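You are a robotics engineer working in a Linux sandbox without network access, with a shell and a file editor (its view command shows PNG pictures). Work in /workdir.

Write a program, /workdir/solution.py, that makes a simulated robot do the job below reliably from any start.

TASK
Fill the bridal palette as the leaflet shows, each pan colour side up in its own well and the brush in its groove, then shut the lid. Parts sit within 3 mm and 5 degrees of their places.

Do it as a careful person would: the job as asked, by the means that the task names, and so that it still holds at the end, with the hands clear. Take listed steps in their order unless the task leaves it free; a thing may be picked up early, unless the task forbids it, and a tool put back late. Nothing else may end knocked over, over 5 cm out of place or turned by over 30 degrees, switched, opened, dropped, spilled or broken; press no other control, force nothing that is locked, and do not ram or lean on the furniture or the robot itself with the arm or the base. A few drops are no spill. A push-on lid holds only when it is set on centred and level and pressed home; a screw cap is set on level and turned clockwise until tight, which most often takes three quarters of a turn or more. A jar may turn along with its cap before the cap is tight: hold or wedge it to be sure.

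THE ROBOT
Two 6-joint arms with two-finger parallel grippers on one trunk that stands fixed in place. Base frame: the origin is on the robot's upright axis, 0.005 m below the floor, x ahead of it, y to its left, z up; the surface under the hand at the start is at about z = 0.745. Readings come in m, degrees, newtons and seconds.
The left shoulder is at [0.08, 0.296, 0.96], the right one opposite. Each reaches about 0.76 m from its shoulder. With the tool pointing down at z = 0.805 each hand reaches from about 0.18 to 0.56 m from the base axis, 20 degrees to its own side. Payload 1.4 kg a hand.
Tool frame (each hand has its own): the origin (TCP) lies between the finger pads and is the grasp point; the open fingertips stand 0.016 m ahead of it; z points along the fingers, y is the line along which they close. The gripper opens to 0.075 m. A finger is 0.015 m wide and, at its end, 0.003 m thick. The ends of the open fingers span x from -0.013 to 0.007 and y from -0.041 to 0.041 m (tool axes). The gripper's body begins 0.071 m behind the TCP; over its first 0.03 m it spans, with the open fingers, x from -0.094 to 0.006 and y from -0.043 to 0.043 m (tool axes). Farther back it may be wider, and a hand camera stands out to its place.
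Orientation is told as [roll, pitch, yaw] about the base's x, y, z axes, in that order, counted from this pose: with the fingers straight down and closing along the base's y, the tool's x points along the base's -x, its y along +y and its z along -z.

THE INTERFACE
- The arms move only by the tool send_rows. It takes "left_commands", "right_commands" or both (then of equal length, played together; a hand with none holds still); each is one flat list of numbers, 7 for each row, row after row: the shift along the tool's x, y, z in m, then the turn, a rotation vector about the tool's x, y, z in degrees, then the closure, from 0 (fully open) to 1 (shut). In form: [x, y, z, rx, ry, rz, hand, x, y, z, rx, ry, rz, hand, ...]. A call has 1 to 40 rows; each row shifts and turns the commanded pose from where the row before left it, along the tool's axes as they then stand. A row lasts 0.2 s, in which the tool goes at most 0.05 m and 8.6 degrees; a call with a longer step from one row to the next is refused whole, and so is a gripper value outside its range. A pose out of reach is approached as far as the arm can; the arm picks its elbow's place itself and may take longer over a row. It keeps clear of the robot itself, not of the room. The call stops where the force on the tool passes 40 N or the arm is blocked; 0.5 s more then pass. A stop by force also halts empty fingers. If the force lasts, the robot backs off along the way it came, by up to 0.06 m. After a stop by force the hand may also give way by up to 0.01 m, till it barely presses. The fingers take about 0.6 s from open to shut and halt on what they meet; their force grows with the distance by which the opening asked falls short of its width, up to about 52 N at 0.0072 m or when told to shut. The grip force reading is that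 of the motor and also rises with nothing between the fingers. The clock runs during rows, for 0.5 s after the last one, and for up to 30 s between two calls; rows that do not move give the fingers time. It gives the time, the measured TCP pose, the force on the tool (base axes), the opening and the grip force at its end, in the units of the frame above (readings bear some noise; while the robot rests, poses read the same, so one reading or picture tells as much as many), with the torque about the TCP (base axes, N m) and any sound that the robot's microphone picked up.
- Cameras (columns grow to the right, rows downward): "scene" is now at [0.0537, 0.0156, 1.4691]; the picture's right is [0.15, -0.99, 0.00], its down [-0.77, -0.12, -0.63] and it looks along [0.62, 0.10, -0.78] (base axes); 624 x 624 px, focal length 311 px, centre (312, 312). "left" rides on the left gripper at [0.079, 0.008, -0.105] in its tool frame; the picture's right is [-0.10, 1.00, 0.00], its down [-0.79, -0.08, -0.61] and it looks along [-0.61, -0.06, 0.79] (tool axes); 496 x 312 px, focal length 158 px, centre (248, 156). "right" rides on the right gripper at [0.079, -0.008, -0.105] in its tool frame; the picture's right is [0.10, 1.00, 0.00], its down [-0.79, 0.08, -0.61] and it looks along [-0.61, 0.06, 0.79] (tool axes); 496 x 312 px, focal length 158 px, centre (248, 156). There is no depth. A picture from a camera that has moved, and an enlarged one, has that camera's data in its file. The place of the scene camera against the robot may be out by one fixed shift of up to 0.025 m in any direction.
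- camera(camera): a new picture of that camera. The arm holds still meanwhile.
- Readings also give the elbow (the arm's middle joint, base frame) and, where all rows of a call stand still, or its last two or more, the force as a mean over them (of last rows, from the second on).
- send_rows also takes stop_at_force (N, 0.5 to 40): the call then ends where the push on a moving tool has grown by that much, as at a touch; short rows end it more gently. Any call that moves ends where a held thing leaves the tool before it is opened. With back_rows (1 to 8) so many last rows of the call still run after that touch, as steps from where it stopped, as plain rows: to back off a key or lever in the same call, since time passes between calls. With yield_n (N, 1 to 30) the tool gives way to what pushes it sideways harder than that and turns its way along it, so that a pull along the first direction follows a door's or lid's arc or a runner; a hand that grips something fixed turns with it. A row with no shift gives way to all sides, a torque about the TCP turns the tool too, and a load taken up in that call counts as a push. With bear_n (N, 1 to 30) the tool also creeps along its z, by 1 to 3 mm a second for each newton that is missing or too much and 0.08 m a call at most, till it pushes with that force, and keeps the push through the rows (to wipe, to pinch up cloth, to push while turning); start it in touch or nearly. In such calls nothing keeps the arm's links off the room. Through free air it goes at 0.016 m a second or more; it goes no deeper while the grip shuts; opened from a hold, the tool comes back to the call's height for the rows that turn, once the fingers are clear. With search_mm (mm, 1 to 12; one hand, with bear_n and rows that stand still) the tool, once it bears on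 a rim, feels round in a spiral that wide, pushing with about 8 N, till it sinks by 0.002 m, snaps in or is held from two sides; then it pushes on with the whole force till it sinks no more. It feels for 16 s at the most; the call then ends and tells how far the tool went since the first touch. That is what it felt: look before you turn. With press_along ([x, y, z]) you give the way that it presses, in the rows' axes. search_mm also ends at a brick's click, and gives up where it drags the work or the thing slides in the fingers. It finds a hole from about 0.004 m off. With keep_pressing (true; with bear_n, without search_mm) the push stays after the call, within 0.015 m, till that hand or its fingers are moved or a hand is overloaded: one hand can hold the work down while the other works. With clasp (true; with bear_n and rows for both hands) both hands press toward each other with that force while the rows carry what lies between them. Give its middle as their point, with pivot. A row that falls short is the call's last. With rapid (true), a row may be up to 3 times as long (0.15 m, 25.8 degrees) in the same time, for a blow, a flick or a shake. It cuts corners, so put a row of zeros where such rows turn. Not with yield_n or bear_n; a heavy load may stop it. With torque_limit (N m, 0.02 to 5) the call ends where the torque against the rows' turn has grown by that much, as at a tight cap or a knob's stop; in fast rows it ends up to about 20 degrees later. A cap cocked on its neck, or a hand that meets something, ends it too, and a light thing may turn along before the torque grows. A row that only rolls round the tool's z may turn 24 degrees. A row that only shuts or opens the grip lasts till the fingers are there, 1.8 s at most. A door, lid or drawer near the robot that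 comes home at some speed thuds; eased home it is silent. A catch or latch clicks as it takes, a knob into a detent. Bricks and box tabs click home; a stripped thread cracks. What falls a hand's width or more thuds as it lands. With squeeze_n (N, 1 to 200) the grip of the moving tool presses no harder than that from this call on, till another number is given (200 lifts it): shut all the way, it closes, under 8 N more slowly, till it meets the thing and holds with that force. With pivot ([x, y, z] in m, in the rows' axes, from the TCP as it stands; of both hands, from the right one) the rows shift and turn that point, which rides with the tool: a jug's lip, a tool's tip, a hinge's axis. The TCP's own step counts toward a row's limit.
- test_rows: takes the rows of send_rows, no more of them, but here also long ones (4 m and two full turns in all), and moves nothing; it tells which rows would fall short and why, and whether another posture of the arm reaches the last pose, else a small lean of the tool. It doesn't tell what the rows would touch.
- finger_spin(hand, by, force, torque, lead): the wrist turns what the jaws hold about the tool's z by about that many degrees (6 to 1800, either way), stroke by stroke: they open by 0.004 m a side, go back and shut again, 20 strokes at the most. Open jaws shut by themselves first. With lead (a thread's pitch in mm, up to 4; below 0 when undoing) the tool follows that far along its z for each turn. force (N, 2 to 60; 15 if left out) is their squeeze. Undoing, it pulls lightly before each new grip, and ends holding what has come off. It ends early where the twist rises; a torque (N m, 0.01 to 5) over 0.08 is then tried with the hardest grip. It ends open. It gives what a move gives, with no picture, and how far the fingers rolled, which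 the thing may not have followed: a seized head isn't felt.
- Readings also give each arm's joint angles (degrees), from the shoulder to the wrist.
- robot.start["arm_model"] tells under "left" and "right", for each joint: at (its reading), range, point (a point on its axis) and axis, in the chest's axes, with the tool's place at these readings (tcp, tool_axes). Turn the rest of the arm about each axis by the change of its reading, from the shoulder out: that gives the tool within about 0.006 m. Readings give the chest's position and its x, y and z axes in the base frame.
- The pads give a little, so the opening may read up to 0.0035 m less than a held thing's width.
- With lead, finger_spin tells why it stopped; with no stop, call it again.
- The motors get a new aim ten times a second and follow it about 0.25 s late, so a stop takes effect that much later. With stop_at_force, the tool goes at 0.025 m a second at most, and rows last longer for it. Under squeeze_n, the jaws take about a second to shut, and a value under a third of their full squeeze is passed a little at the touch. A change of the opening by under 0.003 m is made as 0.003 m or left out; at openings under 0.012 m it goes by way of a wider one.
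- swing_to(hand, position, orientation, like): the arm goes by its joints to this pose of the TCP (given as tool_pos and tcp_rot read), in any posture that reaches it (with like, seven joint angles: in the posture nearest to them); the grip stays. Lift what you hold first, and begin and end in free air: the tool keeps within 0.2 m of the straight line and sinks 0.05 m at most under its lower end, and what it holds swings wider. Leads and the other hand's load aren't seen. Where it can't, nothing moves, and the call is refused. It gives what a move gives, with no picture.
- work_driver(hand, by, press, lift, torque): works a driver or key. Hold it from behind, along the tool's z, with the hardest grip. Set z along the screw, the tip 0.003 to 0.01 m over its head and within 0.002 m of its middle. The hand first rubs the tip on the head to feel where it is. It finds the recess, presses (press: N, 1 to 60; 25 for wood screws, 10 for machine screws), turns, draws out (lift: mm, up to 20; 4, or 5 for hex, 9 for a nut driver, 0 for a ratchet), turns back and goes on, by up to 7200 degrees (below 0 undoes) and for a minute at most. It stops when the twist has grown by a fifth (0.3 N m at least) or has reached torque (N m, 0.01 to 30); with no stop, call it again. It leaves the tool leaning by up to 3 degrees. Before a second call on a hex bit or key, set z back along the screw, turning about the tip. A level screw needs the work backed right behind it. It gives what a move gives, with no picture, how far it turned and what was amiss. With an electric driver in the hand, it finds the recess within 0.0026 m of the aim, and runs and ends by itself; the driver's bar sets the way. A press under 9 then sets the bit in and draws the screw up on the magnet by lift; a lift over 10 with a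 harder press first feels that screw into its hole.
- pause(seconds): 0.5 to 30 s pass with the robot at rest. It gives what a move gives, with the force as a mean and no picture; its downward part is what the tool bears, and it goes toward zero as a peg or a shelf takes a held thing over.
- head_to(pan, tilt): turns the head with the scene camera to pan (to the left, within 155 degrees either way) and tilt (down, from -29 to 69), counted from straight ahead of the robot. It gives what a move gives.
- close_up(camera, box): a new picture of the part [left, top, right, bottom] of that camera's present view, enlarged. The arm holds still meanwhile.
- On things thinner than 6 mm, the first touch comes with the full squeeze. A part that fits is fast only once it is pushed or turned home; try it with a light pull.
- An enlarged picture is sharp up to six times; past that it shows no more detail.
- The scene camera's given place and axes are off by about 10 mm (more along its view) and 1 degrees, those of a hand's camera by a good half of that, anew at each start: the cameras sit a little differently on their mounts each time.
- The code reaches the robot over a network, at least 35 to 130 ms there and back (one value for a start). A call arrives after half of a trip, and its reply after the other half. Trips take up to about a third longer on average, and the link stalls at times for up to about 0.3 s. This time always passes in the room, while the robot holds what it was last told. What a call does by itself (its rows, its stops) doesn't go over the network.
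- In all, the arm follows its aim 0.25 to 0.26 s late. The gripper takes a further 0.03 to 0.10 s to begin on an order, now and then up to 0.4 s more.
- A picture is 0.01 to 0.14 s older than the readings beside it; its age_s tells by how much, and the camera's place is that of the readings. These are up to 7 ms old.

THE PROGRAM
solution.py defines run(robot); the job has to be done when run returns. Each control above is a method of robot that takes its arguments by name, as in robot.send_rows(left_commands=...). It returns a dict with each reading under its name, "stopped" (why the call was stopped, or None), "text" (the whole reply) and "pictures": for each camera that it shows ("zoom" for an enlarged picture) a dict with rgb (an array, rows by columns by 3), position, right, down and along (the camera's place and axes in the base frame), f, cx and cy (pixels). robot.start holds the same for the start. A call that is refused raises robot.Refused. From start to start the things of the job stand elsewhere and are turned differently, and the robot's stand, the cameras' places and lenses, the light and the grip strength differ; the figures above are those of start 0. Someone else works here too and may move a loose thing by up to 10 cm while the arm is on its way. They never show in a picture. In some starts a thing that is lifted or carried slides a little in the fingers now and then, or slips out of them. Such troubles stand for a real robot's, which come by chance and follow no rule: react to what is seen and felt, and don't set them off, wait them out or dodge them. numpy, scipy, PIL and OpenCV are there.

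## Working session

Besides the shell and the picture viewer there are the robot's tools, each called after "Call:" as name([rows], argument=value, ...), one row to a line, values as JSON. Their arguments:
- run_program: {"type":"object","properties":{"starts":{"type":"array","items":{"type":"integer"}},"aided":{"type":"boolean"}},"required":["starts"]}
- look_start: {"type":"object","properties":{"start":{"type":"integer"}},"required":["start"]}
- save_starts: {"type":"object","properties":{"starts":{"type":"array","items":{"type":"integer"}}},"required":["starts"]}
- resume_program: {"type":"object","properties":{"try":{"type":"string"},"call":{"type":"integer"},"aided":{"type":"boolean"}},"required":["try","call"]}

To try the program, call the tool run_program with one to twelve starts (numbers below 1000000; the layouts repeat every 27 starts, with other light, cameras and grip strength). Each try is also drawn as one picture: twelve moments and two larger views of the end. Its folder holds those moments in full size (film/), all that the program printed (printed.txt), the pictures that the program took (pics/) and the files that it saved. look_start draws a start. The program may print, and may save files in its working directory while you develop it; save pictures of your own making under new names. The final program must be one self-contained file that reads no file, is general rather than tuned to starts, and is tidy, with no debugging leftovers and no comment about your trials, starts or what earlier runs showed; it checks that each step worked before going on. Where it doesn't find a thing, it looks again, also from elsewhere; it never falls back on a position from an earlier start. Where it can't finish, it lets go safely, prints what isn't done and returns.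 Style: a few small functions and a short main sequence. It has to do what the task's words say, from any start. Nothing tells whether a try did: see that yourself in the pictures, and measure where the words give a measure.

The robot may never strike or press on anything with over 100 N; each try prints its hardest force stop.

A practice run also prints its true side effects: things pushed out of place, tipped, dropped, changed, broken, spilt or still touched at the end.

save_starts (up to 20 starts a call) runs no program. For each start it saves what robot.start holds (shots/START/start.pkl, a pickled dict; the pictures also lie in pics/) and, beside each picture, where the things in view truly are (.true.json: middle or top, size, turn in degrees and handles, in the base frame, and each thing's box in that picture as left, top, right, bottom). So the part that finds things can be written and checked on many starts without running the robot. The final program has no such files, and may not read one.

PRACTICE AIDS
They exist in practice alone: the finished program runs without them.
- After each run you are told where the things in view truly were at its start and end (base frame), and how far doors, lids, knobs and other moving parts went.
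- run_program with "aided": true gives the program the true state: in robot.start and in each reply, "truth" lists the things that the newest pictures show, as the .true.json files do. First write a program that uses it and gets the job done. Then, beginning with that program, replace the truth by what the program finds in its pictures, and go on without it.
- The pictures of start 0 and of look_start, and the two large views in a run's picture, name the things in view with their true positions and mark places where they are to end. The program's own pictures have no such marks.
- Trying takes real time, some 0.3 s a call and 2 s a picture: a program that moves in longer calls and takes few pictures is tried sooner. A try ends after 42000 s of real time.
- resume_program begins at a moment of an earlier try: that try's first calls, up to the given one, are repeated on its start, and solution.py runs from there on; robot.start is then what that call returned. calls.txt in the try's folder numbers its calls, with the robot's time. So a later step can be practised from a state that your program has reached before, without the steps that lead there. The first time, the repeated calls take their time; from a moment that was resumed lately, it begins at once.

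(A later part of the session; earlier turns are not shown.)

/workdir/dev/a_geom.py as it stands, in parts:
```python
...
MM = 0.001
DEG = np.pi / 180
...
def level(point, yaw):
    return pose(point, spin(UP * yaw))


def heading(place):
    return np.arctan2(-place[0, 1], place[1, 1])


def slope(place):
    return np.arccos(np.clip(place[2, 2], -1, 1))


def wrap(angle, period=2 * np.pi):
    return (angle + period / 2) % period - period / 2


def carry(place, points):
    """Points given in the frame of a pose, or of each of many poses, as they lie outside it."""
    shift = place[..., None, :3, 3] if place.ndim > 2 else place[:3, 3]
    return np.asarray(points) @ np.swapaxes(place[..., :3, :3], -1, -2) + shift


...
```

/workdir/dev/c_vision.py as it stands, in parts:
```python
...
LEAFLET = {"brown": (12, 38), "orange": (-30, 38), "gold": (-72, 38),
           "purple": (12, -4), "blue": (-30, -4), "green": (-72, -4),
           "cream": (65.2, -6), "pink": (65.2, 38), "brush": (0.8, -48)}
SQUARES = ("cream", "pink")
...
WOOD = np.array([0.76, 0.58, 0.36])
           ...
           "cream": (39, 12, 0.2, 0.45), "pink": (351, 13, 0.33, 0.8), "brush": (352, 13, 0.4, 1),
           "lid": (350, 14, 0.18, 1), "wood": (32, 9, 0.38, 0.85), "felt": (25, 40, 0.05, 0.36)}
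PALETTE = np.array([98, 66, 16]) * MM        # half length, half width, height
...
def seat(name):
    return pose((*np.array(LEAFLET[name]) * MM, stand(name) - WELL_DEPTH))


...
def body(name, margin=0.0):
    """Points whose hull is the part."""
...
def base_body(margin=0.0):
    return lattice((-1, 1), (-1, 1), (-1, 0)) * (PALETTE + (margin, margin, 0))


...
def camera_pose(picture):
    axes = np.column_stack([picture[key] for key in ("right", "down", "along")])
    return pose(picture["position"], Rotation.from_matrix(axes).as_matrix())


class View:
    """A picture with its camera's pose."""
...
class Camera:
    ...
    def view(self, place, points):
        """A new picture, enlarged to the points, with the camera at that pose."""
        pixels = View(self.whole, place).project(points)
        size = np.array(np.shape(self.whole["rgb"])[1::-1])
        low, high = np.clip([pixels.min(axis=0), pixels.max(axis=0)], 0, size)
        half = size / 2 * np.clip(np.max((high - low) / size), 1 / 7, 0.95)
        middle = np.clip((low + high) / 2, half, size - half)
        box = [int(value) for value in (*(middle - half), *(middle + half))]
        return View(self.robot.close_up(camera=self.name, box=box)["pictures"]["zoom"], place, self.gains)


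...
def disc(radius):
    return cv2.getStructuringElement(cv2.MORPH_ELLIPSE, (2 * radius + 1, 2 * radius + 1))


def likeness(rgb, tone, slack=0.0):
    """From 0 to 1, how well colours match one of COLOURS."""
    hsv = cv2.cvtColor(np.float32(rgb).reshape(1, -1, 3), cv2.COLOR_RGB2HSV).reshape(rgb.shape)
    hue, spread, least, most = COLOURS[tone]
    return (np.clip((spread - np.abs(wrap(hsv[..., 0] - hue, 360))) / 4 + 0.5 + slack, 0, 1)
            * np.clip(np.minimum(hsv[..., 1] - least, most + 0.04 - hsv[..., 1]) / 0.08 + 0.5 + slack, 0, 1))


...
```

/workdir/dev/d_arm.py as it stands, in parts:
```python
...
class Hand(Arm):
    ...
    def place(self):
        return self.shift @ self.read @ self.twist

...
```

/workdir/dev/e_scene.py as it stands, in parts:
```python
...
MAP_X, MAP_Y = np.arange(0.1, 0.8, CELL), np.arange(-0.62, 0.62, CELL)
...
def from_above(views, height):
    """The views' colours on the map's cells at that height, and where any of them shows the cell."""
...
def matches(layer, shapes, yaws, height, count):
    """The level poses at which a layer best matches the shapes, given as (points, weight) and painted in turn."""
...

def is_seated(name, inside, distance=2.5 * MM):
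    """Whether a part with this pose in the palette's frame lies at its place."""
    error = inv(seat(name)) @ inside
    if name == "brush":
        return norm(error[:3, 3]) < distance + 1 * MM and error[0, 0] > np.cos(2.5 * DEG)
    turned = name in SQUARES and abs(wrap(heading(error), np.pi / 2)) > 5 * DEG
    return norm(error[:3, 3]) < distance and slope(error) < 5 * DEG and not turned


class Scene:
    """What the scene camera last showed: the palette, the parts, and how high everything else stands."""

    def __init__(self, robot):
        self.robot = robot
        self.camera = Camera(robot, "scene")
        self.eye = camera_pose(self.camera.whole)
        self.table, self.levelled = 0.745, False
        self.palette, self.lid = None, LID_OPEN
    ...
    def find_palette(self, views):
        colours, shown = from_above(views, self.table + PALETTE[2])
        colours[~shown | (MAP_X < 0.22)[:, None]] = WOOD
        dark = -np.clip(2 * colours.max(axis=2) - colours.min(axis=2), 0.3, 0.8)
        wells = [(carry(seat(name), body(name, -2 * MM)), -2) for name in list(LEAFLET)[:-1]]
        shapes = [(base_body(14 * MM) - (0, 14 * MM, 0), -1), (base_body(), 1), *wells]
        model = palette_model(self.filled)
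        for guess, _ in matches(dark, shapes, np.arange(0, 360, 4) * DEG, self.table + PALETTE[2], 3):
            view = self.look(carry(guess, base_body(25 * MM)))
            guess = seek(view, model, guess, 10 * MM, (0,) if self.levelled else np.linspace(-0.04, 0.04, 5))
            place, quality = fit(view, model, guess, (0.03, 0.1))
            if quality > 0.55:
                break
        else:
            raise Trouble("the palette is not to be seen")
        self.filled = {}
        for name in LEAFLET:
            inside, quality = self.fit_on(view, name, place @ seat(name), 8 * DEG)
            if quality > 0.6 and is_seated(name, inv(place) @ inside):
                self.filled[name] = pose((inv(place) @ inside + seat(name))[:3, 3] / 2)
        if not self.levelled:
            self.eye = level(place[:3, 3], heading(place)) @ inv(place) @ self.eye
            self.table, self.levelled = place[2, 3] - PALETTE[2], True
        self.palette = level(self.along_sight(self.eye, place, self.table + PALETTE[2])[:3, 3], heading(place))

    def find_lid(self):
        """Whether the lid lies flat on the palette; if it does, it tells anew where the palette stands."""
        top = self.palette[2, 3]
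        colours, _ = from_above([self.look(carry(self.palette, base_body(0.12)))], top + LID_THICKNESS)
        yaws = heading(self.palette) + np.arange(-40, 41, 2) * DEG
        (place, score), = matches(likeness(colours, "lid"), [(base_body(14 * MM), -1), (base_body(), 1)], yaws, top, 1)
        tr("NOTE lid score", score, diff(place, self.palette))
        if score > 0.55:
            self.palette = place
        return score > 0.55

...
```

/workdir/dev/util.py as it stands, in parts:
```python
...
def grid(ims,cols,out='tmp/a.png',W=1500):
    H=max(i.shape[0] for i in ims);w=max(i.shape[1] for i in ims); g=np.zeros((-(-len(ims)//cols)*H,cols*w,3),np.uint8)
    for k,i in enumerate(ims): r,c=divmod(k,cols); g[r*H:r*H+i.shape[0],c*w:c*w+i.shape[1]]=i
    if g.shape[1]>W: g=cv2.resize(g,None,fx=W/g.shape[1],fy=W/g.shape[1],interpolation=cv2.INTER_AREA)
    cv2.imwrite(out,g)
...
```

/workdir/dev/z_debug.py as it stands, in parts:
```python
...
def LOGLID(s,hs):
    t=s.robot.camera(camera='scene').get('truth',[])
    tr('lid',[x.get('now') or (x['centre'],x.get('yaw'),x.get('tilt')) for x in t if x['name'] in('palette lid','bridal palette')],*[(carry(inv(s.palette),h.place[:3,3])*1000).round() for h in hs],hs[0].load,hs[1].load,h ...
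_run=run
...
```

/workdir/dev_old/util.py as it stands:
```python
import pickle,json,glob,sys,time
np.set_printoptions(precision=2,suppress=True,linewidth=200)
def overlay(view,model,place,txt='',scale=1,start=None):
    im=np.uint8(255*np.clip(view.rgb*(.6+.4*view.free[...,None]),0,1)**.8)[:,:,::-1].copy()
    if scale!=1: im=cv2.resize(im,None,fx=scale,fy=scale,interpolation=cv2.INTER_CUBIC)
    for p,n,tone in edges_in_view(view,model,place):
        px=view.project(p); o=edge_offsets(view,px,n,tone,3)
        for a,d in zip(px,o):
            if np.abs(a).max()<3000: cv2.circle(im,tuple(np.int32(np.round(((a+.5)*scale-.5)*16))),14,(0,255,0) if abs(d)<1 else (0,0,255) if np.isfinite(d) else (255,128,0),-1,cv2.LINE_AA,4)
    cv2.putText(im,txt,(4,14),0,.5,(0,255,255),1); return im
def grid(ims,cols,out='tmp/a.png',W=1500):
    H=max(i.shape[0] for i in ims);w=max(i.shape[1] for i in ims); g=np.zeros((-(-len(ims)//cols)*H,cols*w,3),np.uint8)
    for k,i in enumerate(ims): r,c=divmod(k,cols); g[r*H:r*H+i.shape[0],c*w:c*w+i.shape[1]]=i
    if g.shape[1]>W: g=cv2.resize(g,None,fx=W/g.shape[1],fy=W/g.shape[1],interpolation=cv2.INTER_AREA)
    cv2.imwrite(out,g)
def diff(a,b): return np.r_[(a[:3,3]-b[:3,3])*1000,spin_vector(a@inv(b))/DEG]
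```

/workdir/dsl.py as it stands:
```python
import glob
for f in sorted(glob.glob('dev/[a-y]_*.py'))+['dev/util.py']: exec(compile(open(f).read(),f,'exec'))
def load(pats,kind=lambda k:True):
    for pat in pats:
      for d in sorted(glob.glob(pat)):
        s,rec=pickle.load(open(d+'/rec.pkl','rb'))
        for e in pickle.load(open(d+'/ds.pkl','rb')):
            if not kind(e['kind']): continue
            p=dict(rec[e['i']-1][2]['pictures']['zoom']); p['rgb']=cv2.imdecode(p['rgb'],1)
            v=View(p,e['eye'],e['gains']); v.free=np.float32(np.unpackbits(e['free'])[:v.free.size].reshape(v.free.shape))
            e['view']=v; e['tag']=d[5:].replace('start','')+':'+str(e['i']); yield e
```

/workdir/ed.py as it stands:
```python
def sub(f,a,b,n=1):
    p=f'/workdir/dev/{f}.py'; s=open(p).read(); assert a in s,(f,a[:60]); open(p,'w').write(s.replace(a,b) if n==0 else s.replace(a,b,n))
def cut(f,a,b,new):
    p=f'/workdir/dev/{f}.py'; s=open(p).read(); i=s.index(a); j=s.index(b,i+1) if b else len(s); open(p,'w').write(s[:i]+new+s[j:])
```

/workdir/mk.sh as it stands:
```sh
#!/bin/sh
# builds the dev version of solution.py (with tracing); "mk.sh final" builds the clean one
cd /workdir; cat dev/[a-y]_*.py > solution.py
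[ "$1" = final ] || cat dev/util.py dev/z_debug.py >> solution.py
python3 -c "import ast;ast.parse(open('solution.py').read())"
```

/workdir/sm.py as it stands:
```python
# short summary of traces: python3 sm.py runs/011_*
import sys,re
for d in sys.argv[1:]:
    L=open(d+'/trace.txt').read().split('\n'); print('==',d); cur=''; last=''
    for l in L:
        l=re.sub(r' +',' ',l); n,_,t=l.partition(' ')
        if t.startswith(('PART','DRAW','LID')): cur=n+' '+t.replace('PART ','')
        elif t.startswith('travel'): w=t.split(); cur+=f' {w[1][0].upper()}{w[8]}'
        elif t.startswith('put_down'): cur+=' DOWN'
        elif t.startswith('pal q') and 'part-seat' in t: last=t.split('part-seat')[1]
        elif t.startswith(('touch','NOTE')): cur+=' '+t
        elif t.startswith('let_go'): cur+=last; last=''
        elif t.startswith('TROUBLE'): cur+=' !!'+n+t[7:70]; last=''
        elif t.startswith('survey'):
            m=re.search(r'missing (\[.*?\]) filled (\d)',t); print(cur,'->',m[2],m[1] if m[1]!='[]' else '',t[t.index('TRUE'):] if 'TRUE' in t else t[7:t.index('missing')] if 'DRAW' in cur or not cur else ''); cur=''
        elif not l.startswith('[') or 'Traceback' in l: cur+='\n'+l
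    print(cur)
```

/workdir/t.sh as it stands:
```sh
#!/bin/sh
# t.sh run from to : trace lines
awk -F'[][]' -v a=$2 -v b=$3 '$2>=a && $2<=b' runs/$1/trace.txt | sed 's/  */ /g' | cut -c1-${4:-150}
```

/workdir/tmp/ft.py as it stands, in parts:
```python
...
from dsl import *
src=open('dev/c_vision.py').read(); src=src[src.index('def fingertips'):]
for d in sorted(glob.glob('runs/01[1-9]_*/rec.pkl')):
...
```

```bash
cd /workdir && python3 - <<'E'
from ed import *
sub('c_vision','"brush": (0.8, -48)}','"brush": (0.4, -48)}')
cut('e_scene','def is_seated','class Scene','''def is_seated(name, inside):
    """Whether a part with this pose in the palette's frame lies at its place."""
    error = inv(seat(name)) @ inside
    if name == "brush":
        return norm(error[:3, 3]) < 2 * MM and abs(heading(error)) < 2 * DEG
    turned = name in SQUARES and abs(wrap(heading(error), np.pi / 2)) > 4 * DEG
    return norm(error[:3, 3]) < 2.2 * MM and slope(error) < 5 * DEG and not turned


''')
E
./t.sh 015_start6 185 215 170 | grep -v "part q\|pal q"; grep -n "survey\|PART\|TROUBLE" runs/015_start6/trace.txt | tail -8 | cut -c1-200
cat > tmp/fp.py <<'E'
# replays find_palette on recorded survey tiles: fp.py run call
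import sys; sys.path.insert(0,'.')
exec(open('dsl.py').read())
def pic(r): p=dict(r['pictures']['zoom']); p['rgb']=cv2.imdecode(p['rgb'],1); return p
ims=[]
for a in sys.argv[1:]:
    d,i=a.split(':'); i=int(i); s,rec=pickle.load(open('runs/'+d+'/rec.pkl','rb'))
    class R: start=s
    sc=Scene(R)
    for j in range(i-5,i):
        p=pic(rec[j][2]); ims.append(cv2.resize(p['rgb'][:,:,::-1],(300,300),interpolation=cv2.INTER_AREA))
grid(ims,5)
E
rm -f tmp/a.png; python3 tmp/fp.py 015_start0:194 015_start6:192 015_start6:281
```

```text
[186] let_go moved [ 1. 0.1 50.6 0.2 -0.1 -0. ] 35.90 TRUE blue [ 0.3 -0.6 4. ] 2
[192] NOTE elsewhere
[203] survey pal [0.352, -0.059, 0.784] -97.25 missing [] filled 5 [('blue', [0.2, -0.1], 0)] TRUE blue [ 1.3 -0.5 0. ] 0
[203] PART green
[203] travel left [0.492, 0.087, 0.852] yaw 1 lean 10 strain 0.15
326:[557] TROUBLE the palette is not where it was
328:[561] survey pal [0.352, -0.06, 0.785] -96.09 missing [] filled 8 [('pink', [0.2, 0.4], 0)] TRUE brush [-447.8  -73.5   32. ] 161
329:[561] PART brush
333:[573] survey pal [0.352, -0.06, 0.785] -96.09 missing [] filled 8 [('pink', [0.2, 0.4], 0)] TRUE brush [-159.7  -49.2  -10. ] 165
334:[573] PART brush
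338:[577] TROUBLE the brush is not where it was
339:[581] survey pal [0.352, -0.06, 0.785] -96.09 missing [] filled 8 [('pink', [0.2, 0.4], 0)] TRUE brush [-242.9   -3.7  -10. ] 13
340:[581] PART brush
```

View /workdir/tmp/a.png

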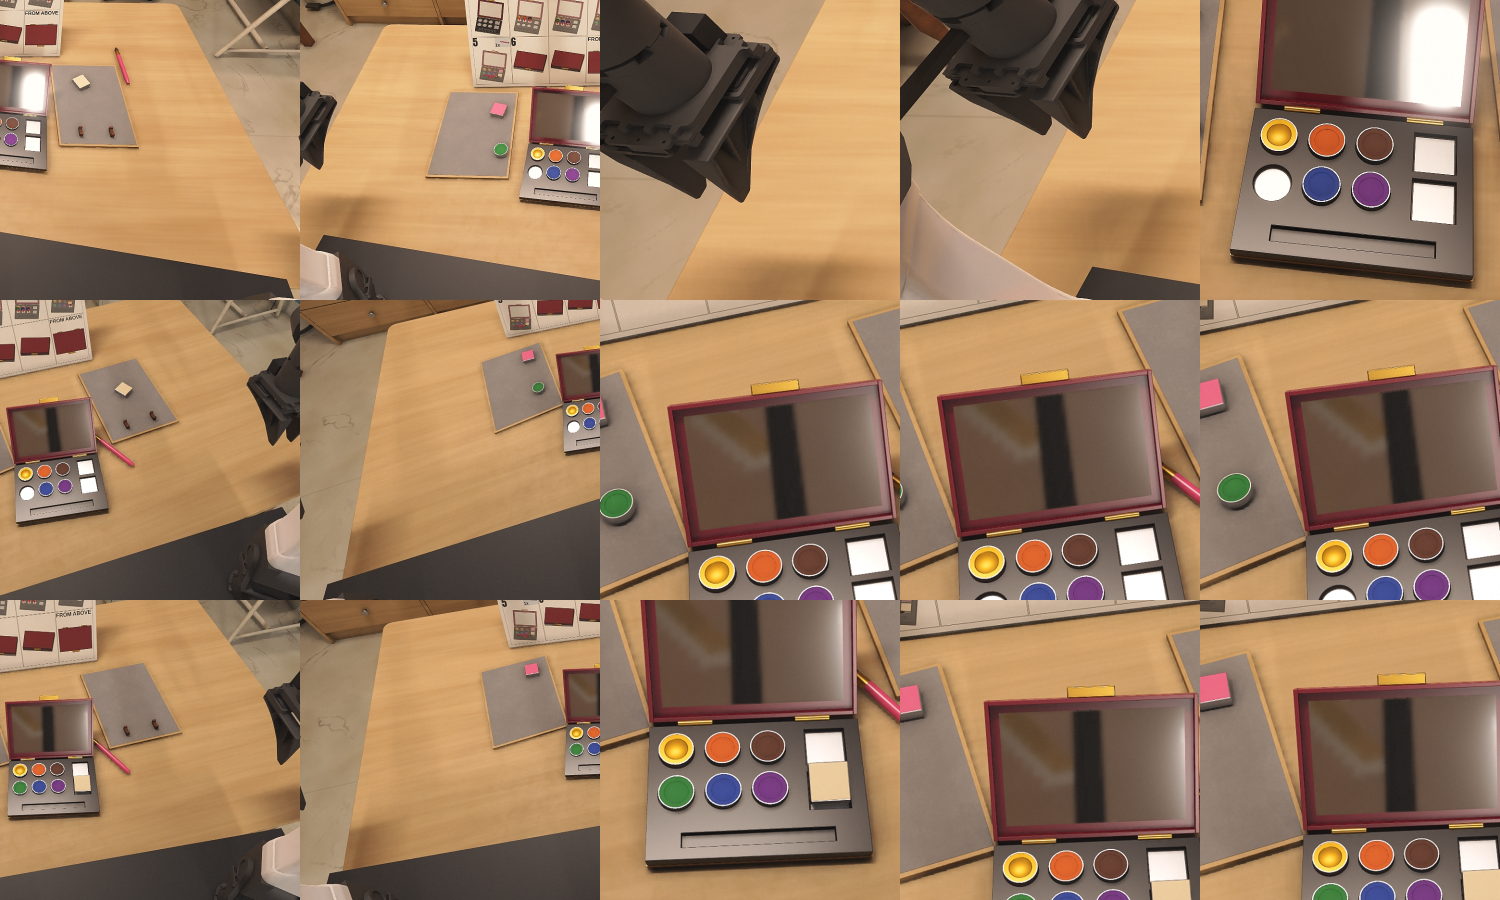

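```bash
cd /workdir && cat > tmp/coarse.py <<'E'
import sys; sys.path.insert(0,'.')
exec(open('dsl.py').read())
import os
def pic(r): p=dict(r['pictures']['zoom']); p['rgb']=cv2.imdecode(p['rgb'],1); return p
if not os.path.exists('tmp/maps.pkl'):
    M=[]
    for d in sorted(glob.glob('runs/01[145]_*')):
        s,rec=pickle.load(open(d+'/rec.pkl','rb'))
        class R: start=s
        sc=Scene(R); n=0; lastk=None
        for l in open(d+'/trace.txt'):
            if ' survey ' not in l: continue
            i=int(l[1:l.index(']')]); j=i-1
            while rec[j-1][0]=='close_up' and rec[j-1][1]['camera']=='scene': j-=1
            w=l.split('pal')[1].replace('[',' ').replace(']',' ').replace(',',' ').split(); P=level(np.array(w[:3],float),float(w[3])*DEG); k=l.split('filled')[1].split()[0]
            if k==lastk and n>1: continue
            lastk=k; n+=1
            vs=[View(p,camera_pose(p),sc.camera.gains) for p in (pic(rec[j][2]),pic(rec[j+1][2]))]
            M.append((d[5:]+':'+str(i),k,P,*from_above(vs,P[2,3])))
    pickle.dump(M,open('tmp/maps.pkl','wb'))
M=pickle.load(open('tmp/maps.pkl','rb'))[::2]
def L0(c): return -np.clip(2*c.max(2)-c.min(2),.3,.8)
def L1(c): return -np.clip(2*c.max(2)-c.min(2),.5,.9)
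def L2(c): return -np.clip(np.maximum(3*np.ptp(c,axis=2),c.max(2)),.45,.85)
for nm,L,ww in [('old',L0,2),('old',L0,6),('L1',L1,6),('L2',L2,2),('L2',L2,6),('L2',L2,20)]:
    R=[]
    for tag,k,P,c,shown in M:
        c=c.copy(); c[~shown|(MAP_X<.22)[:,None]]=WOOD
        wells=[(carry(seat(n),body(n,-2*MM)),-ww) for n in list(LEAFLET)[:-1]]
        F=matches(L(c),[(base_body(14*MM)-(0,14*MM,0),-1),(base_body(),1),*wells],np.arange(0,360,4)*DEG,P[2,3],3)
        ok=[norm((g-P)[:2,3])<.03 and abs(wrap(heading(g)-heading(P)))<.15 for g,_ in F]
        R.append(round(max([s for (g,s),o in zip(F,ok) if o]+[0])/max([s for (g,s),o in zip(F,ok) if not o]+[.01]),2))
    print(nm,ww,len(R),np.sort(R)[:8],np.median(R))
E
python3 tmp/coarse.py 2>&1 | tail
```

```text
old 2 33 [0.86 0.96 0.97 1.   1.04 1.09 1.1  1.1 ] 1.26
old 6 33 [0.   0.81 0.9  0.91 0.93 1.06 1.07 1.12] 1.25
L1 6 33 [1.16 1.21 1.29 1.3  1.3  1.31 1.33 1.34] 1.42
L2 2 33 [1.4  1.41 1.42 1.42 1.44 1.45 1.45 1.48] 1.58
L2 6 33 [1.32 1.36 1.37 1.4  1.42 1.42 1.43 1.43] 1.51
L2 20 33 [1.2  1.23 1.25 1.25 1.27 1.3  1.31 1.32] 1.38
```

```bash
cd /workdir && python3 - <<'E'
from ed import *
sub('e_scene','dark = -np.clip(2 * colours.max(axis=2) - colours.min(axis=2), 0.3, 0.8)','dark = -np.clip(np.maximum(3 * np.ptp(colours, axis=2), colours.max(axis=2)), 0.45, 0.85)')
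sub('e_scene','''            if quality > 0.55:
                break''','''            if quality > 0.45:
                break''')
E
cat > tmp/lids.py <<'E'
import sys; sys.path.insert(0,'.')
exec(open('dsl.py').read())
def pic(r): p=dict(r['pictures']['zoom']); p['rgb']=cv2.imdecode(p['rgb'],1); return p
ims=[]
for d in sorted(glob.glob('runs/01[345]_*')):
    L=[l for l in open(d+'/trace.txt') if 'lid score' in l]
    if not L: continue
    s,rec=pickle.load(open(d+'/rec.pkl','rb'))
    class R: start=s
    sc=Scene(R)
    for l in (L[0],L[-1]):
        i=int(l[1:l.index(']')]); p=pic(rec[i-1][2]); v=View(p,camera_pose(p),sc.camera.gains); print(d,l[:70],[x.get('now') for x in rec[i-1][2]['truth'] if x['name']=='palette lid'])
        ims+= [np.uint8(np.clip(v.rgb,0,1)[:,:,::-1]*255),cv2.cvtColor(np.uint8(likeness(v.rgb,'lid')*255),cv2.COLOR_GRAY2BGR)]
grid(ims,4,W=1400)
E
rm -f tmp/a.png; python3 tmp/lids.py
```

```text
Traceback (most recent call last):
  File "/workdir/tmp/lids.py", line 6, in <module>
    L=[l for l in open(d+'/trace.txt') if 'lid score' in l]
                  ~~~~^^^^^^^^^^^^^^^^
FileNotFoundError: [Errno 2] No such file or directory: 'runs/013_start0/trace.txt'
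```

View /workdir/tmp/a.png

```text
The path /workdir/tmp/a.png does not exist. Please provide a valid path.
```

```bash
cd /workdir && sed -i "s/01\[345\]/01[45]/" tmp/lids.py && rm -f tmp/a.png; python3 tmp/lids.py
```

```text
runs/015_start0 [388] NOTE lid score 0.56 [2.45 1.39 0.   0.   0.   0.  ]
 []
runs/015_start0 [410] NOTE lid score 0.27 [18.  2.  0.  0.  0.  2.]
 []
runs/015_start22 [589] NOTE lid score 0.66 [ 1.85 -2.34  0.    0.    0.    0.  ]
 [2.5]
runs/015_start22 [611] NOTE lid score 0.49 [-2.  2.  0.  0.  0.  0.]
 [0.0]
```

View /workdir/tmp/a.png

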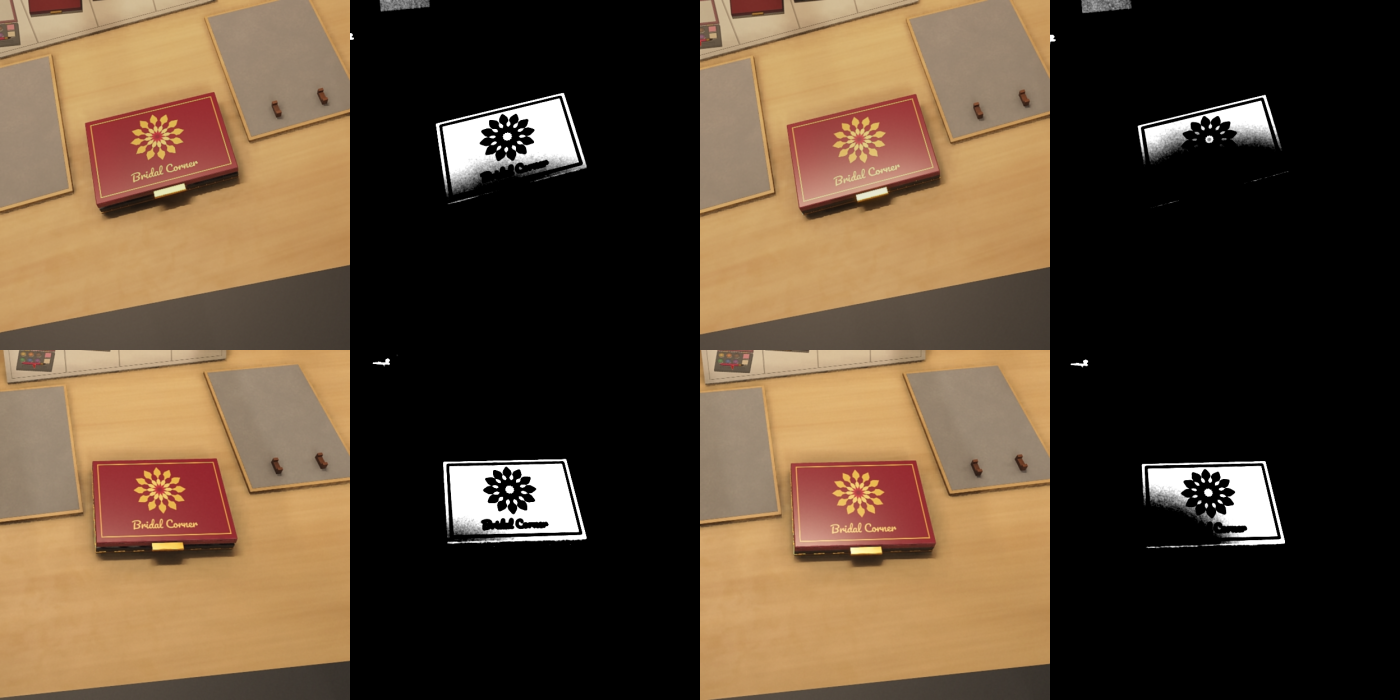

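```bash
cd /workdir && python3 - <<'E'
from ed import *
sub('c_vision','"lid": (350, 14, 0.18, 1)','"lid": (358, 25, 0.15, 1)')
sub('e_scene','''        (place, score), = matches(likeness(colours, "lid"), [''','''        red = cv2.morphologyEx(np.float32(likeness(colours, "lid")), cv2.MORPH_CLOSE, disc(5))
        (place, score), = matches(red, [''')
sub('e_scene','score > 0.55','score > 0.65',0)
s=open('tmp/lids.py').read()
s=s.replace("        ims+=","""        w=[x for x in open(d+'/trace.txt') if ' survey ' in x and int(x[1:x.index(']')])<i][-1].split('pal')[1].replace('[',' ').replace(']',' ').replace(',',' ').split()
        sc.palette=level(np.array(w[:3],float),float(w[3])*DEG); sc.look=lambda p:v; tr=print; sc.find_lid()
        ims+=""")
open('tmp/lids.py','w').write(s)
E
python3 tmp/lids.py | grep ^NOTE; ./mk.sh
```

```text
NOTE lid score 0.8998093 [0. 1. 0. 0. 0. 0.]
NOTE lid score 0.93296045 [0. 1. 0. 0. 0. 0.]
NOTE lid score 0.89256084 [ 0.  0.  0.  0.  0. -0.]
NOTE lid score 0.8773563 [ 0.  0.  0.  0.  0. -0.]
```

Call:
run_program(starts=[1,6], aided=true)

```text
start 1: the program ran to its end; ended at 832 s after 583 calls; force stops 0; side effects: none; picture: runs/016_start1/film.png
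truly, at the start (base frame, m): bridal palette middle [0.464, 0.073, 0.74], turned -90.0 degrees; eyeshadow pan middle [0.422, -0.1, 0.746], turned 166.0 degrees; eyeshadow pan middle [0.455, 0.299, 0.746], turned -177.0 degrees; eyeshadow pan middle [0.49, -0.154, 0.746], turned -165.0 degrees; eyeshadow pan middle [0.396, 0.267, 0.746], turned -49.0 degrees; eyeshadow pan middle [0.565, 0.248, 0.746], turned 45.0 degrees; eyeshadow pan middle [0.402, 0.215, 0.746], turned -84.0 degrees; blusher pan middle [0.46, 0.354, 0.746], turned -18.0 degrees; highlighter pan middle [0.624, -0.071, 0.746], turned -121.0 degrees; eyeshadow brush middle [0.514, -0.274, 0.738], turned 171.0 degrees; pan board middle [0.48, 0.296, 0.736], turned -84.0 degrees; brush board middle [0.531, -0.151, 0.742], turned -84.0 degrees; palette lid middle [0.588, 0.073, 0.79], turned to 135.0 degrees (shut 0.0, open 135.0)
truly, at the end (base frame, m): bridal palette middle [0.379, 0.056, 0.74], turned -91.0 degrees; eyeshadow pan middle [0.419, 0.127, 0.748], turned 173.0 degrees; eyeshadow pan middle [0.417, 0.085, 0.748], turned 122.0 degrees; eyeshadow pan middle [0.416, 0.043, 0.748], turned -156.0 degrees; eyeshadow pan middle [0.376, 0.128, 0.748], turned -80.0 degrees; eyeshadow pan middle [0.375, 0.086, 0.748], turned 5.0 degrees; eyeshadow pan middle [0.375, 0.044, 0.748], turned -65.0 degrees; blusher pan middle [0.415, -0.01, 0.748], turned -1.0 degrees; eyeshadow brush middle [0.331, 0.058, 0.748], turned -91.0 degrees; pan board middle [0.48, 0.296, 0.736], turned -84.0 degrees
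truly, parts that move: palette lid turns from 0 (shut) to 135 (open) degrees: 135 at the start, -0 to 135 on the way, -0 at the end
The palette is filled and its lid is shut.

start 6: the program ran to its end; ended at 1302 s after 868 calls; force stops 0; side effects: none; picture: runs/016_start6/film.png
truly, at the start (base frame, m): bridal palette middle [0.547, -0.046, 0.747], turned 3.0 degrees; eyeshadow pan middle [0.651, -0.274, 0.753], turned -143.0 degrees; eyeshadow pan middle [0.528, 0.149, 0.753], turned 14.0 degrees; eyeshadow pan middle [0.558, -0.21, 0.753], turned 5.0 degrees; eyeshadow pan middle [0.483, 0.095, 0.753], turned 176.0 degrees; eyeshadow pan middle [0.563, 0.208, 0.753], turned 104.0 degrees; eyeshadow pan middle [0.459, 0.162, 0.753], turned -77.0 degrees; blusher pan middle [0.606, 0.104, 0.753], turned -91.0 degrees; highlighter pan middle [0.582, -0.292, 0.753], turned 35.0 degrees; eyeshadow brush middle [0.421, -0.202, 0.745], turned 32.0 degrees; palette lid middle [0.54, 0.078, 0.797], turned to 135.0 degrees (shut 0.0, open 135.0); pan board middle [0.527, 0.142, 0.743], turned -85.0 degrees; brush board middle [0.566, -0.292, 0.75], turned -85.0 degrees
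truly, at the end (base frame, m): bridal palette middle [0.344, -0.055, 0.747], turned -97.0 degrees; eyeshadow pan middle [0.39, 0.012, 0.755], turned -119.0 degrees; eyeshadow pan middle [0.386, -0.03, 0.755], turned 6.0 degrees; eyeshadow pan middle [0.381, -0.072, 0.755], turned 37.0 degrees; eyeshadow pan middle [0.349, 0.017, 0.755], turned 143.0 degrees; eyeshadow pan middle [0.344, -0.024, 0.755], turned 69.0 degrees; eyeshadow pan middle [0.339, -0.066, 0.755], turned -106.0 degrees; blusher pan middle [0.374, -0.125, 0.755], turned -97.0 degrees; highlighter pan middle [0.331, -0.119, 0.755], turned -7.0 degrees; eyeshadow brush middle [0.296, -0.05, 0.755], turned -97.0 degrees; brush board middle [0.566, -0.292, 0.75], turned -85.0 degrees
truly, parts that move: palette lid turns from 0 (shut) to 135 (open) degrees: 135 at the start, 129.5 to 135 on the way, 135 at the end
Not done: the brush is not laid in, the lid is not shut. Last trouble: the fingers do not get round the brush.
```

```bash
cd /workdir && python3 sm.py runs/016_* | sed 's/  */ /g' | cut -c1-190
```

```text
== runs/016_start1
 -> 0 pal [0.459, 0.09, 0.78] -89.28 
[15] DRAW to [0.37, 0.066] -90.00 via [0.41, 0.078] -89.52 L0 -> 0 pal [0.372, 0.067, 0.78] -90.00 
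[35] brown R12 R15 [-0.03 -0.29 3.14] tilt 0.2 yaw 10.0 -> 1 TRUE brown [-0.6 -0.8 0. ] 0
[69] orange L8 L15 [0.03 1.35 5.24] tilt 0.2 yaw 30.1 -> 2 TRUE orange [-0.7 -0.5 0. ] 0
[112] gold L16 L18 [0.33 0.33 3.83] tilt 0.2 yaw 9.9 -> 3 TRUE gold [-0.7 0.7 0. ] 0
[149] purple L15 L15 [1.39 1.32 6.42] tilt 0.3 yaw 19.6 -> 4 TRUE purple [-0.9 0.2 0. ] 0
[183] blue L11 L15 [-0.12 0.13 3.86] tilt 0.2 yaw -40.2 -> 5 TRUE blue [0.1 0.5 0. ] 0
[231] green L10 L15 [0.65 0.51 5.49] tilt 0.2 yaw -30.0 -> 6 TRUE green [ 0.1 -0.3 0. ] 0
[267] cream R39 DOWN R38 -> 6 TRUE cream [-54.1 2.2 0. ] 0
[301] cream L15 L16 [-1.21 -0.37 8.47] tilt 1.0 yaw -0.0 -> 6 TRUE cream [-3.1 0.1 3. ] 11
[380] cream L6 !![411] the fingers do not get round the cream -> 6 TRUE cream [-2.1 0.1 3. ] 11
[416] cream R21 R18 [-0.11 0.13 2.12] tilt 3.6 yaw -1.1 -> 7 TRUE cream [-1.1 0.1 0. ] 0
[472] pink L15 L15 [0.72 0.82 3.66] tilt 1.3 yaw 0.9 -> 8 TRUE pink [ 0.2 -0.9 0. ] 0
[511] brush R15 R14 [0.11 0.03 6.92] tilt 0.2 yaw -0.1 -> 9 TRUE brush [-1.6 -0. 0. ] 165
[549] LID R20 L11 NOTE lid score 0.74 [ 2.34 3.45 0. 0. 0. -0. ] NOTE click NOTE lid score 0.83 [-2. 0. 0. 0. 0. -0.]

== runs/016_start6
 -> 0 ['orange', 'green'] pal [0.541, -0.046, 0.783] 2.55 
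[9] DRAW to [0.35, -0.064] -100.00 via [0.3, -0.112] 2.55 R12 NOTE stopped in row 5 (right hand): the held thing left the tool; the commanded pose is now the measured one !![21] the right ar
[26] DRAW to [0.35, -0.065] -100.00 via [0.3, -0.077] -83.74 L0 -> 0 pal [0.346, -0.066, 0.783] -99.92 
[48] brown !![48] the brown is out of reach -> 0 
[51] brown R33 !![53] the brown is not where it was -> 0 
[58] brown R33 !![60] the brown is not where it was -> 0 
[65] brown !![65] the brown is out of reach -> 0 
[68] brown !![68] the brown is out of reach -> 0 
[71] orange L17 L15 [1.26 0.21 5. ] tilt 0.5 yaw -0.1 -> 1 TRUE orange [-0.9 -0.8 0. ] 0
[116] gold R26 R27 [-1.13 0.32 4.27] tilt 0.3 yaw 30.1 -> 2 TRUE gold [ 0.3 -0.8 0. ] 0
[151] purple L12 L15 [ 0.48 -0.94 5.31] tilt 0.2 yaw -19.8 -> 3 TRUE purple [-0.2 -0.2 0. ] 0
[193] blue L12 L15 [ 0.13 -0.38 4.57] tilt 0.2 yaw -30.1 -> 4 TRUE blue [-0.6 -0.8 0. ] 0
[231] green L9 L15 [-0.81 0.02 4.36] tilt 0.1 yaw -29.7 -> 5 TRUE green [-0.2 -0.3 0. ] 0
[268] cream R15 R15 [-0.32 -0.18 3.02] tilt 0.7 yaw 0.6 -> 6 TRUE cream [-0.3 -0.9 0. ] 0
[310] pink L26 L28 [-1.29 -0.44 6.28] tilt 1.9 yaw 0.1 -> 6 TRUE pink [ 0. -2.4 6. ] 15
[409] pink R13 !![442] the fingers do not get round the pink -> 7 TRUE pink [-0.1 -1.4 0. ] 0
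[447] brush R15 R13 [ 2.06 -3.06 0.45] tilt 0.5 yaw 0.3 -> 7 TRUE brush [-28.4 -1.2 4. ] 165
[482] brush R15 DOWN R15 -> 7 TRUE brush [-214.6 0.3 -10. ] 151
[525] brush L12 L14 [-1.02 -0.7 5.32] tilt 0.3 yaw 0.1 -> 8 TRUE brush [-0.3 -1.3 0. ] 160
[559] brown R13 R15 [-0.21 -0.04 4.05] tilt 0.0 yaw 40.2 -> 9 TRUE brown [ 0.1 -0.5 0. ] 0
[597] LID L20 R11 NOTE lid score 0.32 [ 82.17 -10.04 0. 0. 0. -0. ] NOTE lid score 0.32 [ 82.17 -10.04 0. 0. 0. -0. ] NOTE lid score 0.32 [ 60.17 -10.04 0. 0. 0. 4. ] NOTE lid score 0.30 [ 7
[641] LID L20 R11 NOTE lid score 0.32 [ 82. -11.24 0. 0. 0. -2. ] NOTE lid score 0.32 [ 84. -11.24 0. 0. 0. -2. ] NOTE lid score 0.32 [ 72. -11.24 0. 0. 0. 2. ] NOTE lid score 0.32 [66. -9.2
[685] brush L15 !![716] the fingers do not get round the brush -> 8 TRUE brown [-0.6 0.7 0. ] 0
[721] brush L15 !![752] the fingers do not get round the brush -> 8 TRUE brown [-0.6 0.7 0. ] 0
[757] brush L15 !![791] the fingers do not get round the brush -> 8 TRUE brown [-0.6 0.7 0. ] 0
[796] brush L15 !![828] the fingers do not get round the brush -> 8 TRUE brown [-0.6 0.7 0. ] 0
[833] brush L15 !![866] the fingers do not get round the brush
```

```bash
cd /workdir && ./t.sh 016_start1 301 512 140 | grep -v "travel\|survey"
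```

```text
[301] PART cream
[303] part q 1.00 corr [-6.2 -2.5 0.9 -2.7 -0.5 -0.1] tilt 2.9 tip [ 3.62 7.61 62.92]
[305] part q 0.83 corr [-1.1 0.3 1.2 0. 0. 0.1] tilt 2.8 tip [-0.5 5.91 17.34]
[310] part q 0.90 corr [ 1. 2.4 2.3 1.8 0.7 -0.7] tilt 0.9 tip [-2.02 4.05 0.44]
[315] part q 0.61 corr [-0.3 1.7 1.8 -2.1 0.2 -0.5] tilt 2.9 tip [-1.27 4.39 -8.96]
[319] part q 0.81 corr [-2.2 2.5 1.8 3.9 -1.8 2.1] tilt 2.3 tip [ 0.61 2.08 -11.79]
[319] hold 35.40 [ -4.93 -0.94 -10.88] part-seat [116.87 -41.04 12.64] tilt 2.3 yaw 10.5
[319] lay_in
[321] pal q 0.69 corr [-4.5 0.9 3.9 0.1 -2.2 -0.4] part-seat [ 0.22 -7.47 47.75] tilt 1.9 yaw -0.7
[323] part q 1.00 corr [ 0.2 -0.5 -0. -1.4 0.4 -1.9] tilt 1.1 tip [ -1.89 1.22 -11.83]
[323] hold 35.40 [ -5.12 -1.47 -10.8 ] part-seat [ 0.54 -2.95 20.42] tilt 1.1 yaw -2.2
[324] pal q 0.93 corr [ 0.6 0.5 0.8 -0.3 -0.8 0.2] part-seat [-0.01 -2.54 21.27] tilt 1.3 yaw -2.0
[329] pal q 0.89 corr [-0.6 -0.5 -0.2 0.5 -0. -0. ] part-seat [ 0.56 -0.04 13.94] tilt 11.3 yaw 0.6
[334] pal q 0.88 corr [-0.3 -0.3 0.1 -0.2 0. 0. ] part-seat [-1.42 -1.73 13.96] tilt 11.1 yaw 0.5
[336] part q 0.96 corr [ 0.5 -0. 0.3 0.2 0.3 0.6] tilt 1.7 tip [ -2.53 1.63 -12.08]
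[336] hold 35.40 [ -5.7 -1.52 -10.96] part-seat [-1.85 -0.86 9.17] tilt 1.7 yaw 0.8
[337] pal q 0.78 corr [-0.5 0.5 0.2 0.3 0.4 -0.2] part-seat [-2.32 -1.32 9.35] tilt 2.2 yaw 0.5
[339] part q 0.95 corr [ 0.1 0. -0.1 0. 0. 0. ] tilt 3.5 tip [ -2.87 1.89 -11.92]
[339] hold 35.40 [ -5.75 -1.51 -10.88] part-seat [-6.62 -5.33 10.34] tilt 3.5 yaw 0.6
[344] pal q 0.87 corr [ 0.5 -0.2 -0.2 -0.1 -0.3 0.3] part-seat [-2.76 -1.71 12. ] tilt 11.3 yaw 0.8
[347] pal q 0.87 corr [ 0.9 -0.5 0.7 -0.1 -0.2 0.1] part-seat [-0.99 0.04 13.59] tilt 11.0 yaw 0.6
[350] pal q 0.88 corr [ 0.4 0.5 0.2 0.1 0. -0. ] part-seat [-2.36 -1.22 12.5 ] tilt 11.5 yaw 0.6
[352] part q 0.93 corr [ 0.4 -0.1 0.4 0.9 -0.3 -0.3] tilt 1.2 tip [ -2.82 1.54 -12.51]
[352] hold 35.40 [ -6.27 -1.6 -11.18] part-seat [2.14 1.09 9.47] tilt 1.2 yaw -0.3
[353] pal q 0.73 corr [ 1.3 -0.1 -1.1 -0.6 -0.2 -0.4] part-seat [2.15 2.32 8.43] tilt 0.6 yaw -0.7
[355] part q 0.85 corr [ 0.8 -0. 0.8 -1. -5.3 -0.8] tilt 5.2 tip [ -3.67 1.52 -13.36]
[355] hold 35.40 [ -7.31 -1.65 -11.75] part-seat [ 1.78 3.23 14.46] tilt 5.2 yaw -1.5
[360] pal q 0.86 corr [-1.9 0.7 1.5 0.1 0.1 -0.1] part-seat [-2.87 0.51 13.75] tilt 11.3 yaw -0.5
[365] pal q 0.88 corr [-0. 0.2 0.4 -0. -0.1 0.1] part-seat [-2.63 1.18 11.62] tilt 11.4 yaw -0.4
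[367] pal q 0.89 corr [1. 0.6 0.2 0. 0. 0.1] part-seat [-1.34 2.3 12.85] tilt 11.4 yaw -0.5
[369] part q 0.93 corr [-0.6 0.2 -0.8 -1.2 1.6 -0.2] tilt 0.9 tip [ -4.15 1.52 -12.15]
[369] hold 35.40 [ -6.56 -1.48 -11.04] part-seat [-1.24 0.43 9.38] tilt 0.9 yaw 0.0
[370] pal q 0.82 corr [-0.8 0.1 -0.9 0.6 0. -0.1] part-seat [-1.21 -0.37 8.47] tilt 1.0 yaw -0.0
[372] part q 0.96 corr [ 0.2 0. -0.1 1.3 -0.1 1.3] tilt 2.6 tip [ -4.36 1.73 -11.98]
[372] hold 35.40 [ -6.68 -1.45 -10.89] part-seat [-1.89 0.76 15.03] tilt 2.6 yaw 1.3
[375] let_go moved [-0.8 0.9 45.4 0.6 0.5 -0.1] 40.40 TRUE cream [-3.1 3.1 11. ] 1
[380] PART cream
[382] part q 1.00 corr [-0.2 -1.3 -2.8 -2.4 2.6 -0.3] tilt 8.1 tip [-1.2 6.75 66.69]
[384] part q 0.96 corr [-1.7 1.1 -2. 3.5 2.9 0.7] tilt 11.4 tip [-3.94 -0.72 23.11]
[386] part q 0.94 corr [ 0.8 0.1 -0.6 0.2 -0.3 0.2] tilt 11.6 tip [-7.3 1.84 5.79]
[391] part q 1.00 corr [ 2.1 1.1 -1.1 0.3 0.1 0.3] tilt 12.0 tip [-8.2 2.47 -0.14]
[396] part q 0.95 corr [ 0.1 0.4 -0.2 0.8 0.7 0.2] tilt 12.8 tip [-7.96 2.47 -0.25]
[401] part q 0.99 corr [ 0.9 0.2 2.6 -0.9 -0.9 -0. ] tilt 11.8 tip [-5.56 2.89 1.83]
[406] part q 0.99 corr [-0.7 -0.8 -1.9 -0.1 0.1 -0.1] tilt 11.7 tip [-5.09 2.71 -0.36]
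[411] part q 0.94 corr [-0.4 -0.2 -0.2 0.5 0.4 0.1] tilt 12.3 tip [-5.14 2.75 -0.54]
[411] TROUBLE the fingers do not get round the cream
[416] PART cream
[418] part q 0.94 corr [ 5.6 2.4 -8.7 1.4 3.5 0.3] tilt 10.2 tip [-11.65 -1.19 70.07]
[420] part q 0.98 corr [-2.7 1.9 -0.8 3.7 2.1 -0.5] tilt 13.8 tip [ 3.04 -6.42 21.22]
[422] part q 0.88 corr [ 0.4 0.1 -0.3 -0.2 0.5 0.1] tilt 13.6 tip [-0.5 -3.9 4.36]
[427] part q 0.92 corr [ 1.7 0.1 0.6 -0.4 -0.1 -0.1] tilt 13.2 tip [-2.76 -4.87 -6.26]
[432] part q 0.85 corr [ 0.8 1.4 -0.6 -0.1 -0. 0.4] tilt 13.1 tip [-1.83 -5.12 -5.95]
[437] part q 0.90 corr [-0.7 0.6 2.6 -2.8 0.5 1.3] tilt 10.4 tip [ 1.63 -3.21 1.87]
[442] part q 0.93 corr [-0.8 0.2 -2. 3.1 -0.4 -1.3] tilt 13.5 tip [ 2.03 -4.76 -5.59]
[447] part q 0.86 corr [-0.5 -0.6 0.5 -0.7 0.1 0.6] tilt 12.7 tip [ 1.38 -3.43 -6.66]
[451] part q 0.96 corr [ 0.9 0.6 1.3 -2.6 0.5 -0. ] tilt 9.8 tip [-0.6 -3.99 -7.26]
[451] hold 35.20 [-6.91 -0.21 -4.59] part-seat [ 1.46 -6.22 27.57] tilt 9.8 yaw -1.0
[451] lay_in
[453] pal q 0.84 corr [ 2.7 -0.8 -4.7 0.4 -1.7 0. ] part-seat [ 2.44 -5.41 31.43] tilt 0.4 yaw 0.5
[455] part q 0.89 corr [ 0. 0.1 -0.1 0.1 -0. -0. ] tilt 1.4 tip [-0.29 -5.27 -6.42]
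[455] hold 35.20 [-7. -0.23 -4.48] part-seat [ 1.61 -6.34 13.45] tilt 1.4 yaw 0.2
[456] pal q 0.90 corr [-1.2 0.9 0.1 0.1 -0.2 0.2] part-seat [ 0.75 -7.6 13.6 ] tilt 1.2 yaw 0.4
[461] pal q 0.82 corr [-0.4 0.1 -0.3 0.3 0.5 -0.6] part-seat [ 0.42 1.12 11.35] tilt 10.9 yaw -0.0
[463] part q 0.84 corr [-0.5 0.7 -1.3 4.1 -1.1 -0.8] tilt 3.5 tip [ 0.27 -6.1 -5.04]
[463] hold 35.10 [-7.32 0.25 -3. ] part-seat [-0.1 -0.23 1.44] tilt 3.5 yaw -1.5
[464] pal q 0.98 corr [ 0.5 -0. 0.7 -0.2 -0.7 0.3] part-seat [-0.11 0.13 2.12] tilt 3.6 yaw -1.1
[467] let_go moved [ 0.3 -0.9 48. -0.3 0.1 0. ] 40.00 TRUE cream [-1.1 1.1 3. ] 1
[472] PART pink
[474] part q 0.97 corr [ 8.7 3.1 1.2 -1.2 2. -0.6] tilt 1.7 tip [-15.16 -2.35 60.05]
[476] part q 1.00 corr [ 0.2 1.6 -2.6 -0.9 -2.4 0.6] tilt 1.6 tip [-6.63 -2.81 22.83]
[478] part q 0.95 corr [-0.2 -0.2 0.2 0.3 0.1 -0.2] tilt 1.7 tip [-5.4 1.86 4.31]
[483] part q 1.00 corr [ 0.1 -1.2 0.7 -0.1 -0. 0.1] tilt 1.6 tip [-4.47 1.96 -7.44]
[487] part q 0.80 corr [ 0.4 -0.6 -0. 0.6 -0.3 0.4] tilt 1.8 tip [-4.68 2.69 -7.07]
[487] hold 35.40 [-7.01 -1.07 -5.38] part-seat [-365.88 39.55 21.03] tilt 1.8 yaw -17.1
[487] lay_in
[489] pal q 0.85 corr [11. 3.7 -1.8 0.1 -2.3 0.1] part-seat [-3.45 7.78 42.91] tilt 2.2 yaw -0.1
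[491] part q 1.00 corr [-0.1 -0. 0.1 -0.8 0. -1.1] tilt 0.4 tip [-5.32 1.1 -7.1 ]
[491] hold 35.40 [-6.94 -1.1 -5.52] part-seat [-3.16 -1.25 20.36] tilt 0.4 yaw -1.1
[492] pal q 1.00 corr [ 1.1 1.3 0.4 0.1 -0.3 0.1] part-seat [-4.4 -0.21 20.8 ] tilt 0.1 yaw -1.0
[497] pal q 1.00 corr [-0.2 -0.3 0.7 -0. 0.2 -0.3] part-seat [-1.31 -0.31 12.17] tilt 11.2 yaw -0.9
[500] pal q 0.99 corr [-0.8 0.6 -0.8 0.1 0.2 -0. ] part-seat [-1.3 0.52 11.94] tilt 11.4 yaw -0.6
[502] part q 0.95 corr [0. 0.1 0.1 0.4 1.1 0.6] tilt 1.3 tip [-5.22 1.04 -7.32]
[502] hold 35.40 [-7. -1.01 -5.66] part-seat [-0.07 0.5 3.88] tilt 1.3 yaw 0.6
[503] pal q 1.00 corr [ 0.4 -0.8 -0.3 0. -0.4 0.3] part-seat [0.72 0.82 3.66] tilt 1.3 yaw 0.9
[506] let_go moved [-1.1 1.4 48.2 0.8 0.3 -0.1] 40.40 TRUE pink [ 0.2 -0.9 5. ] 1
[511] PART brush
```

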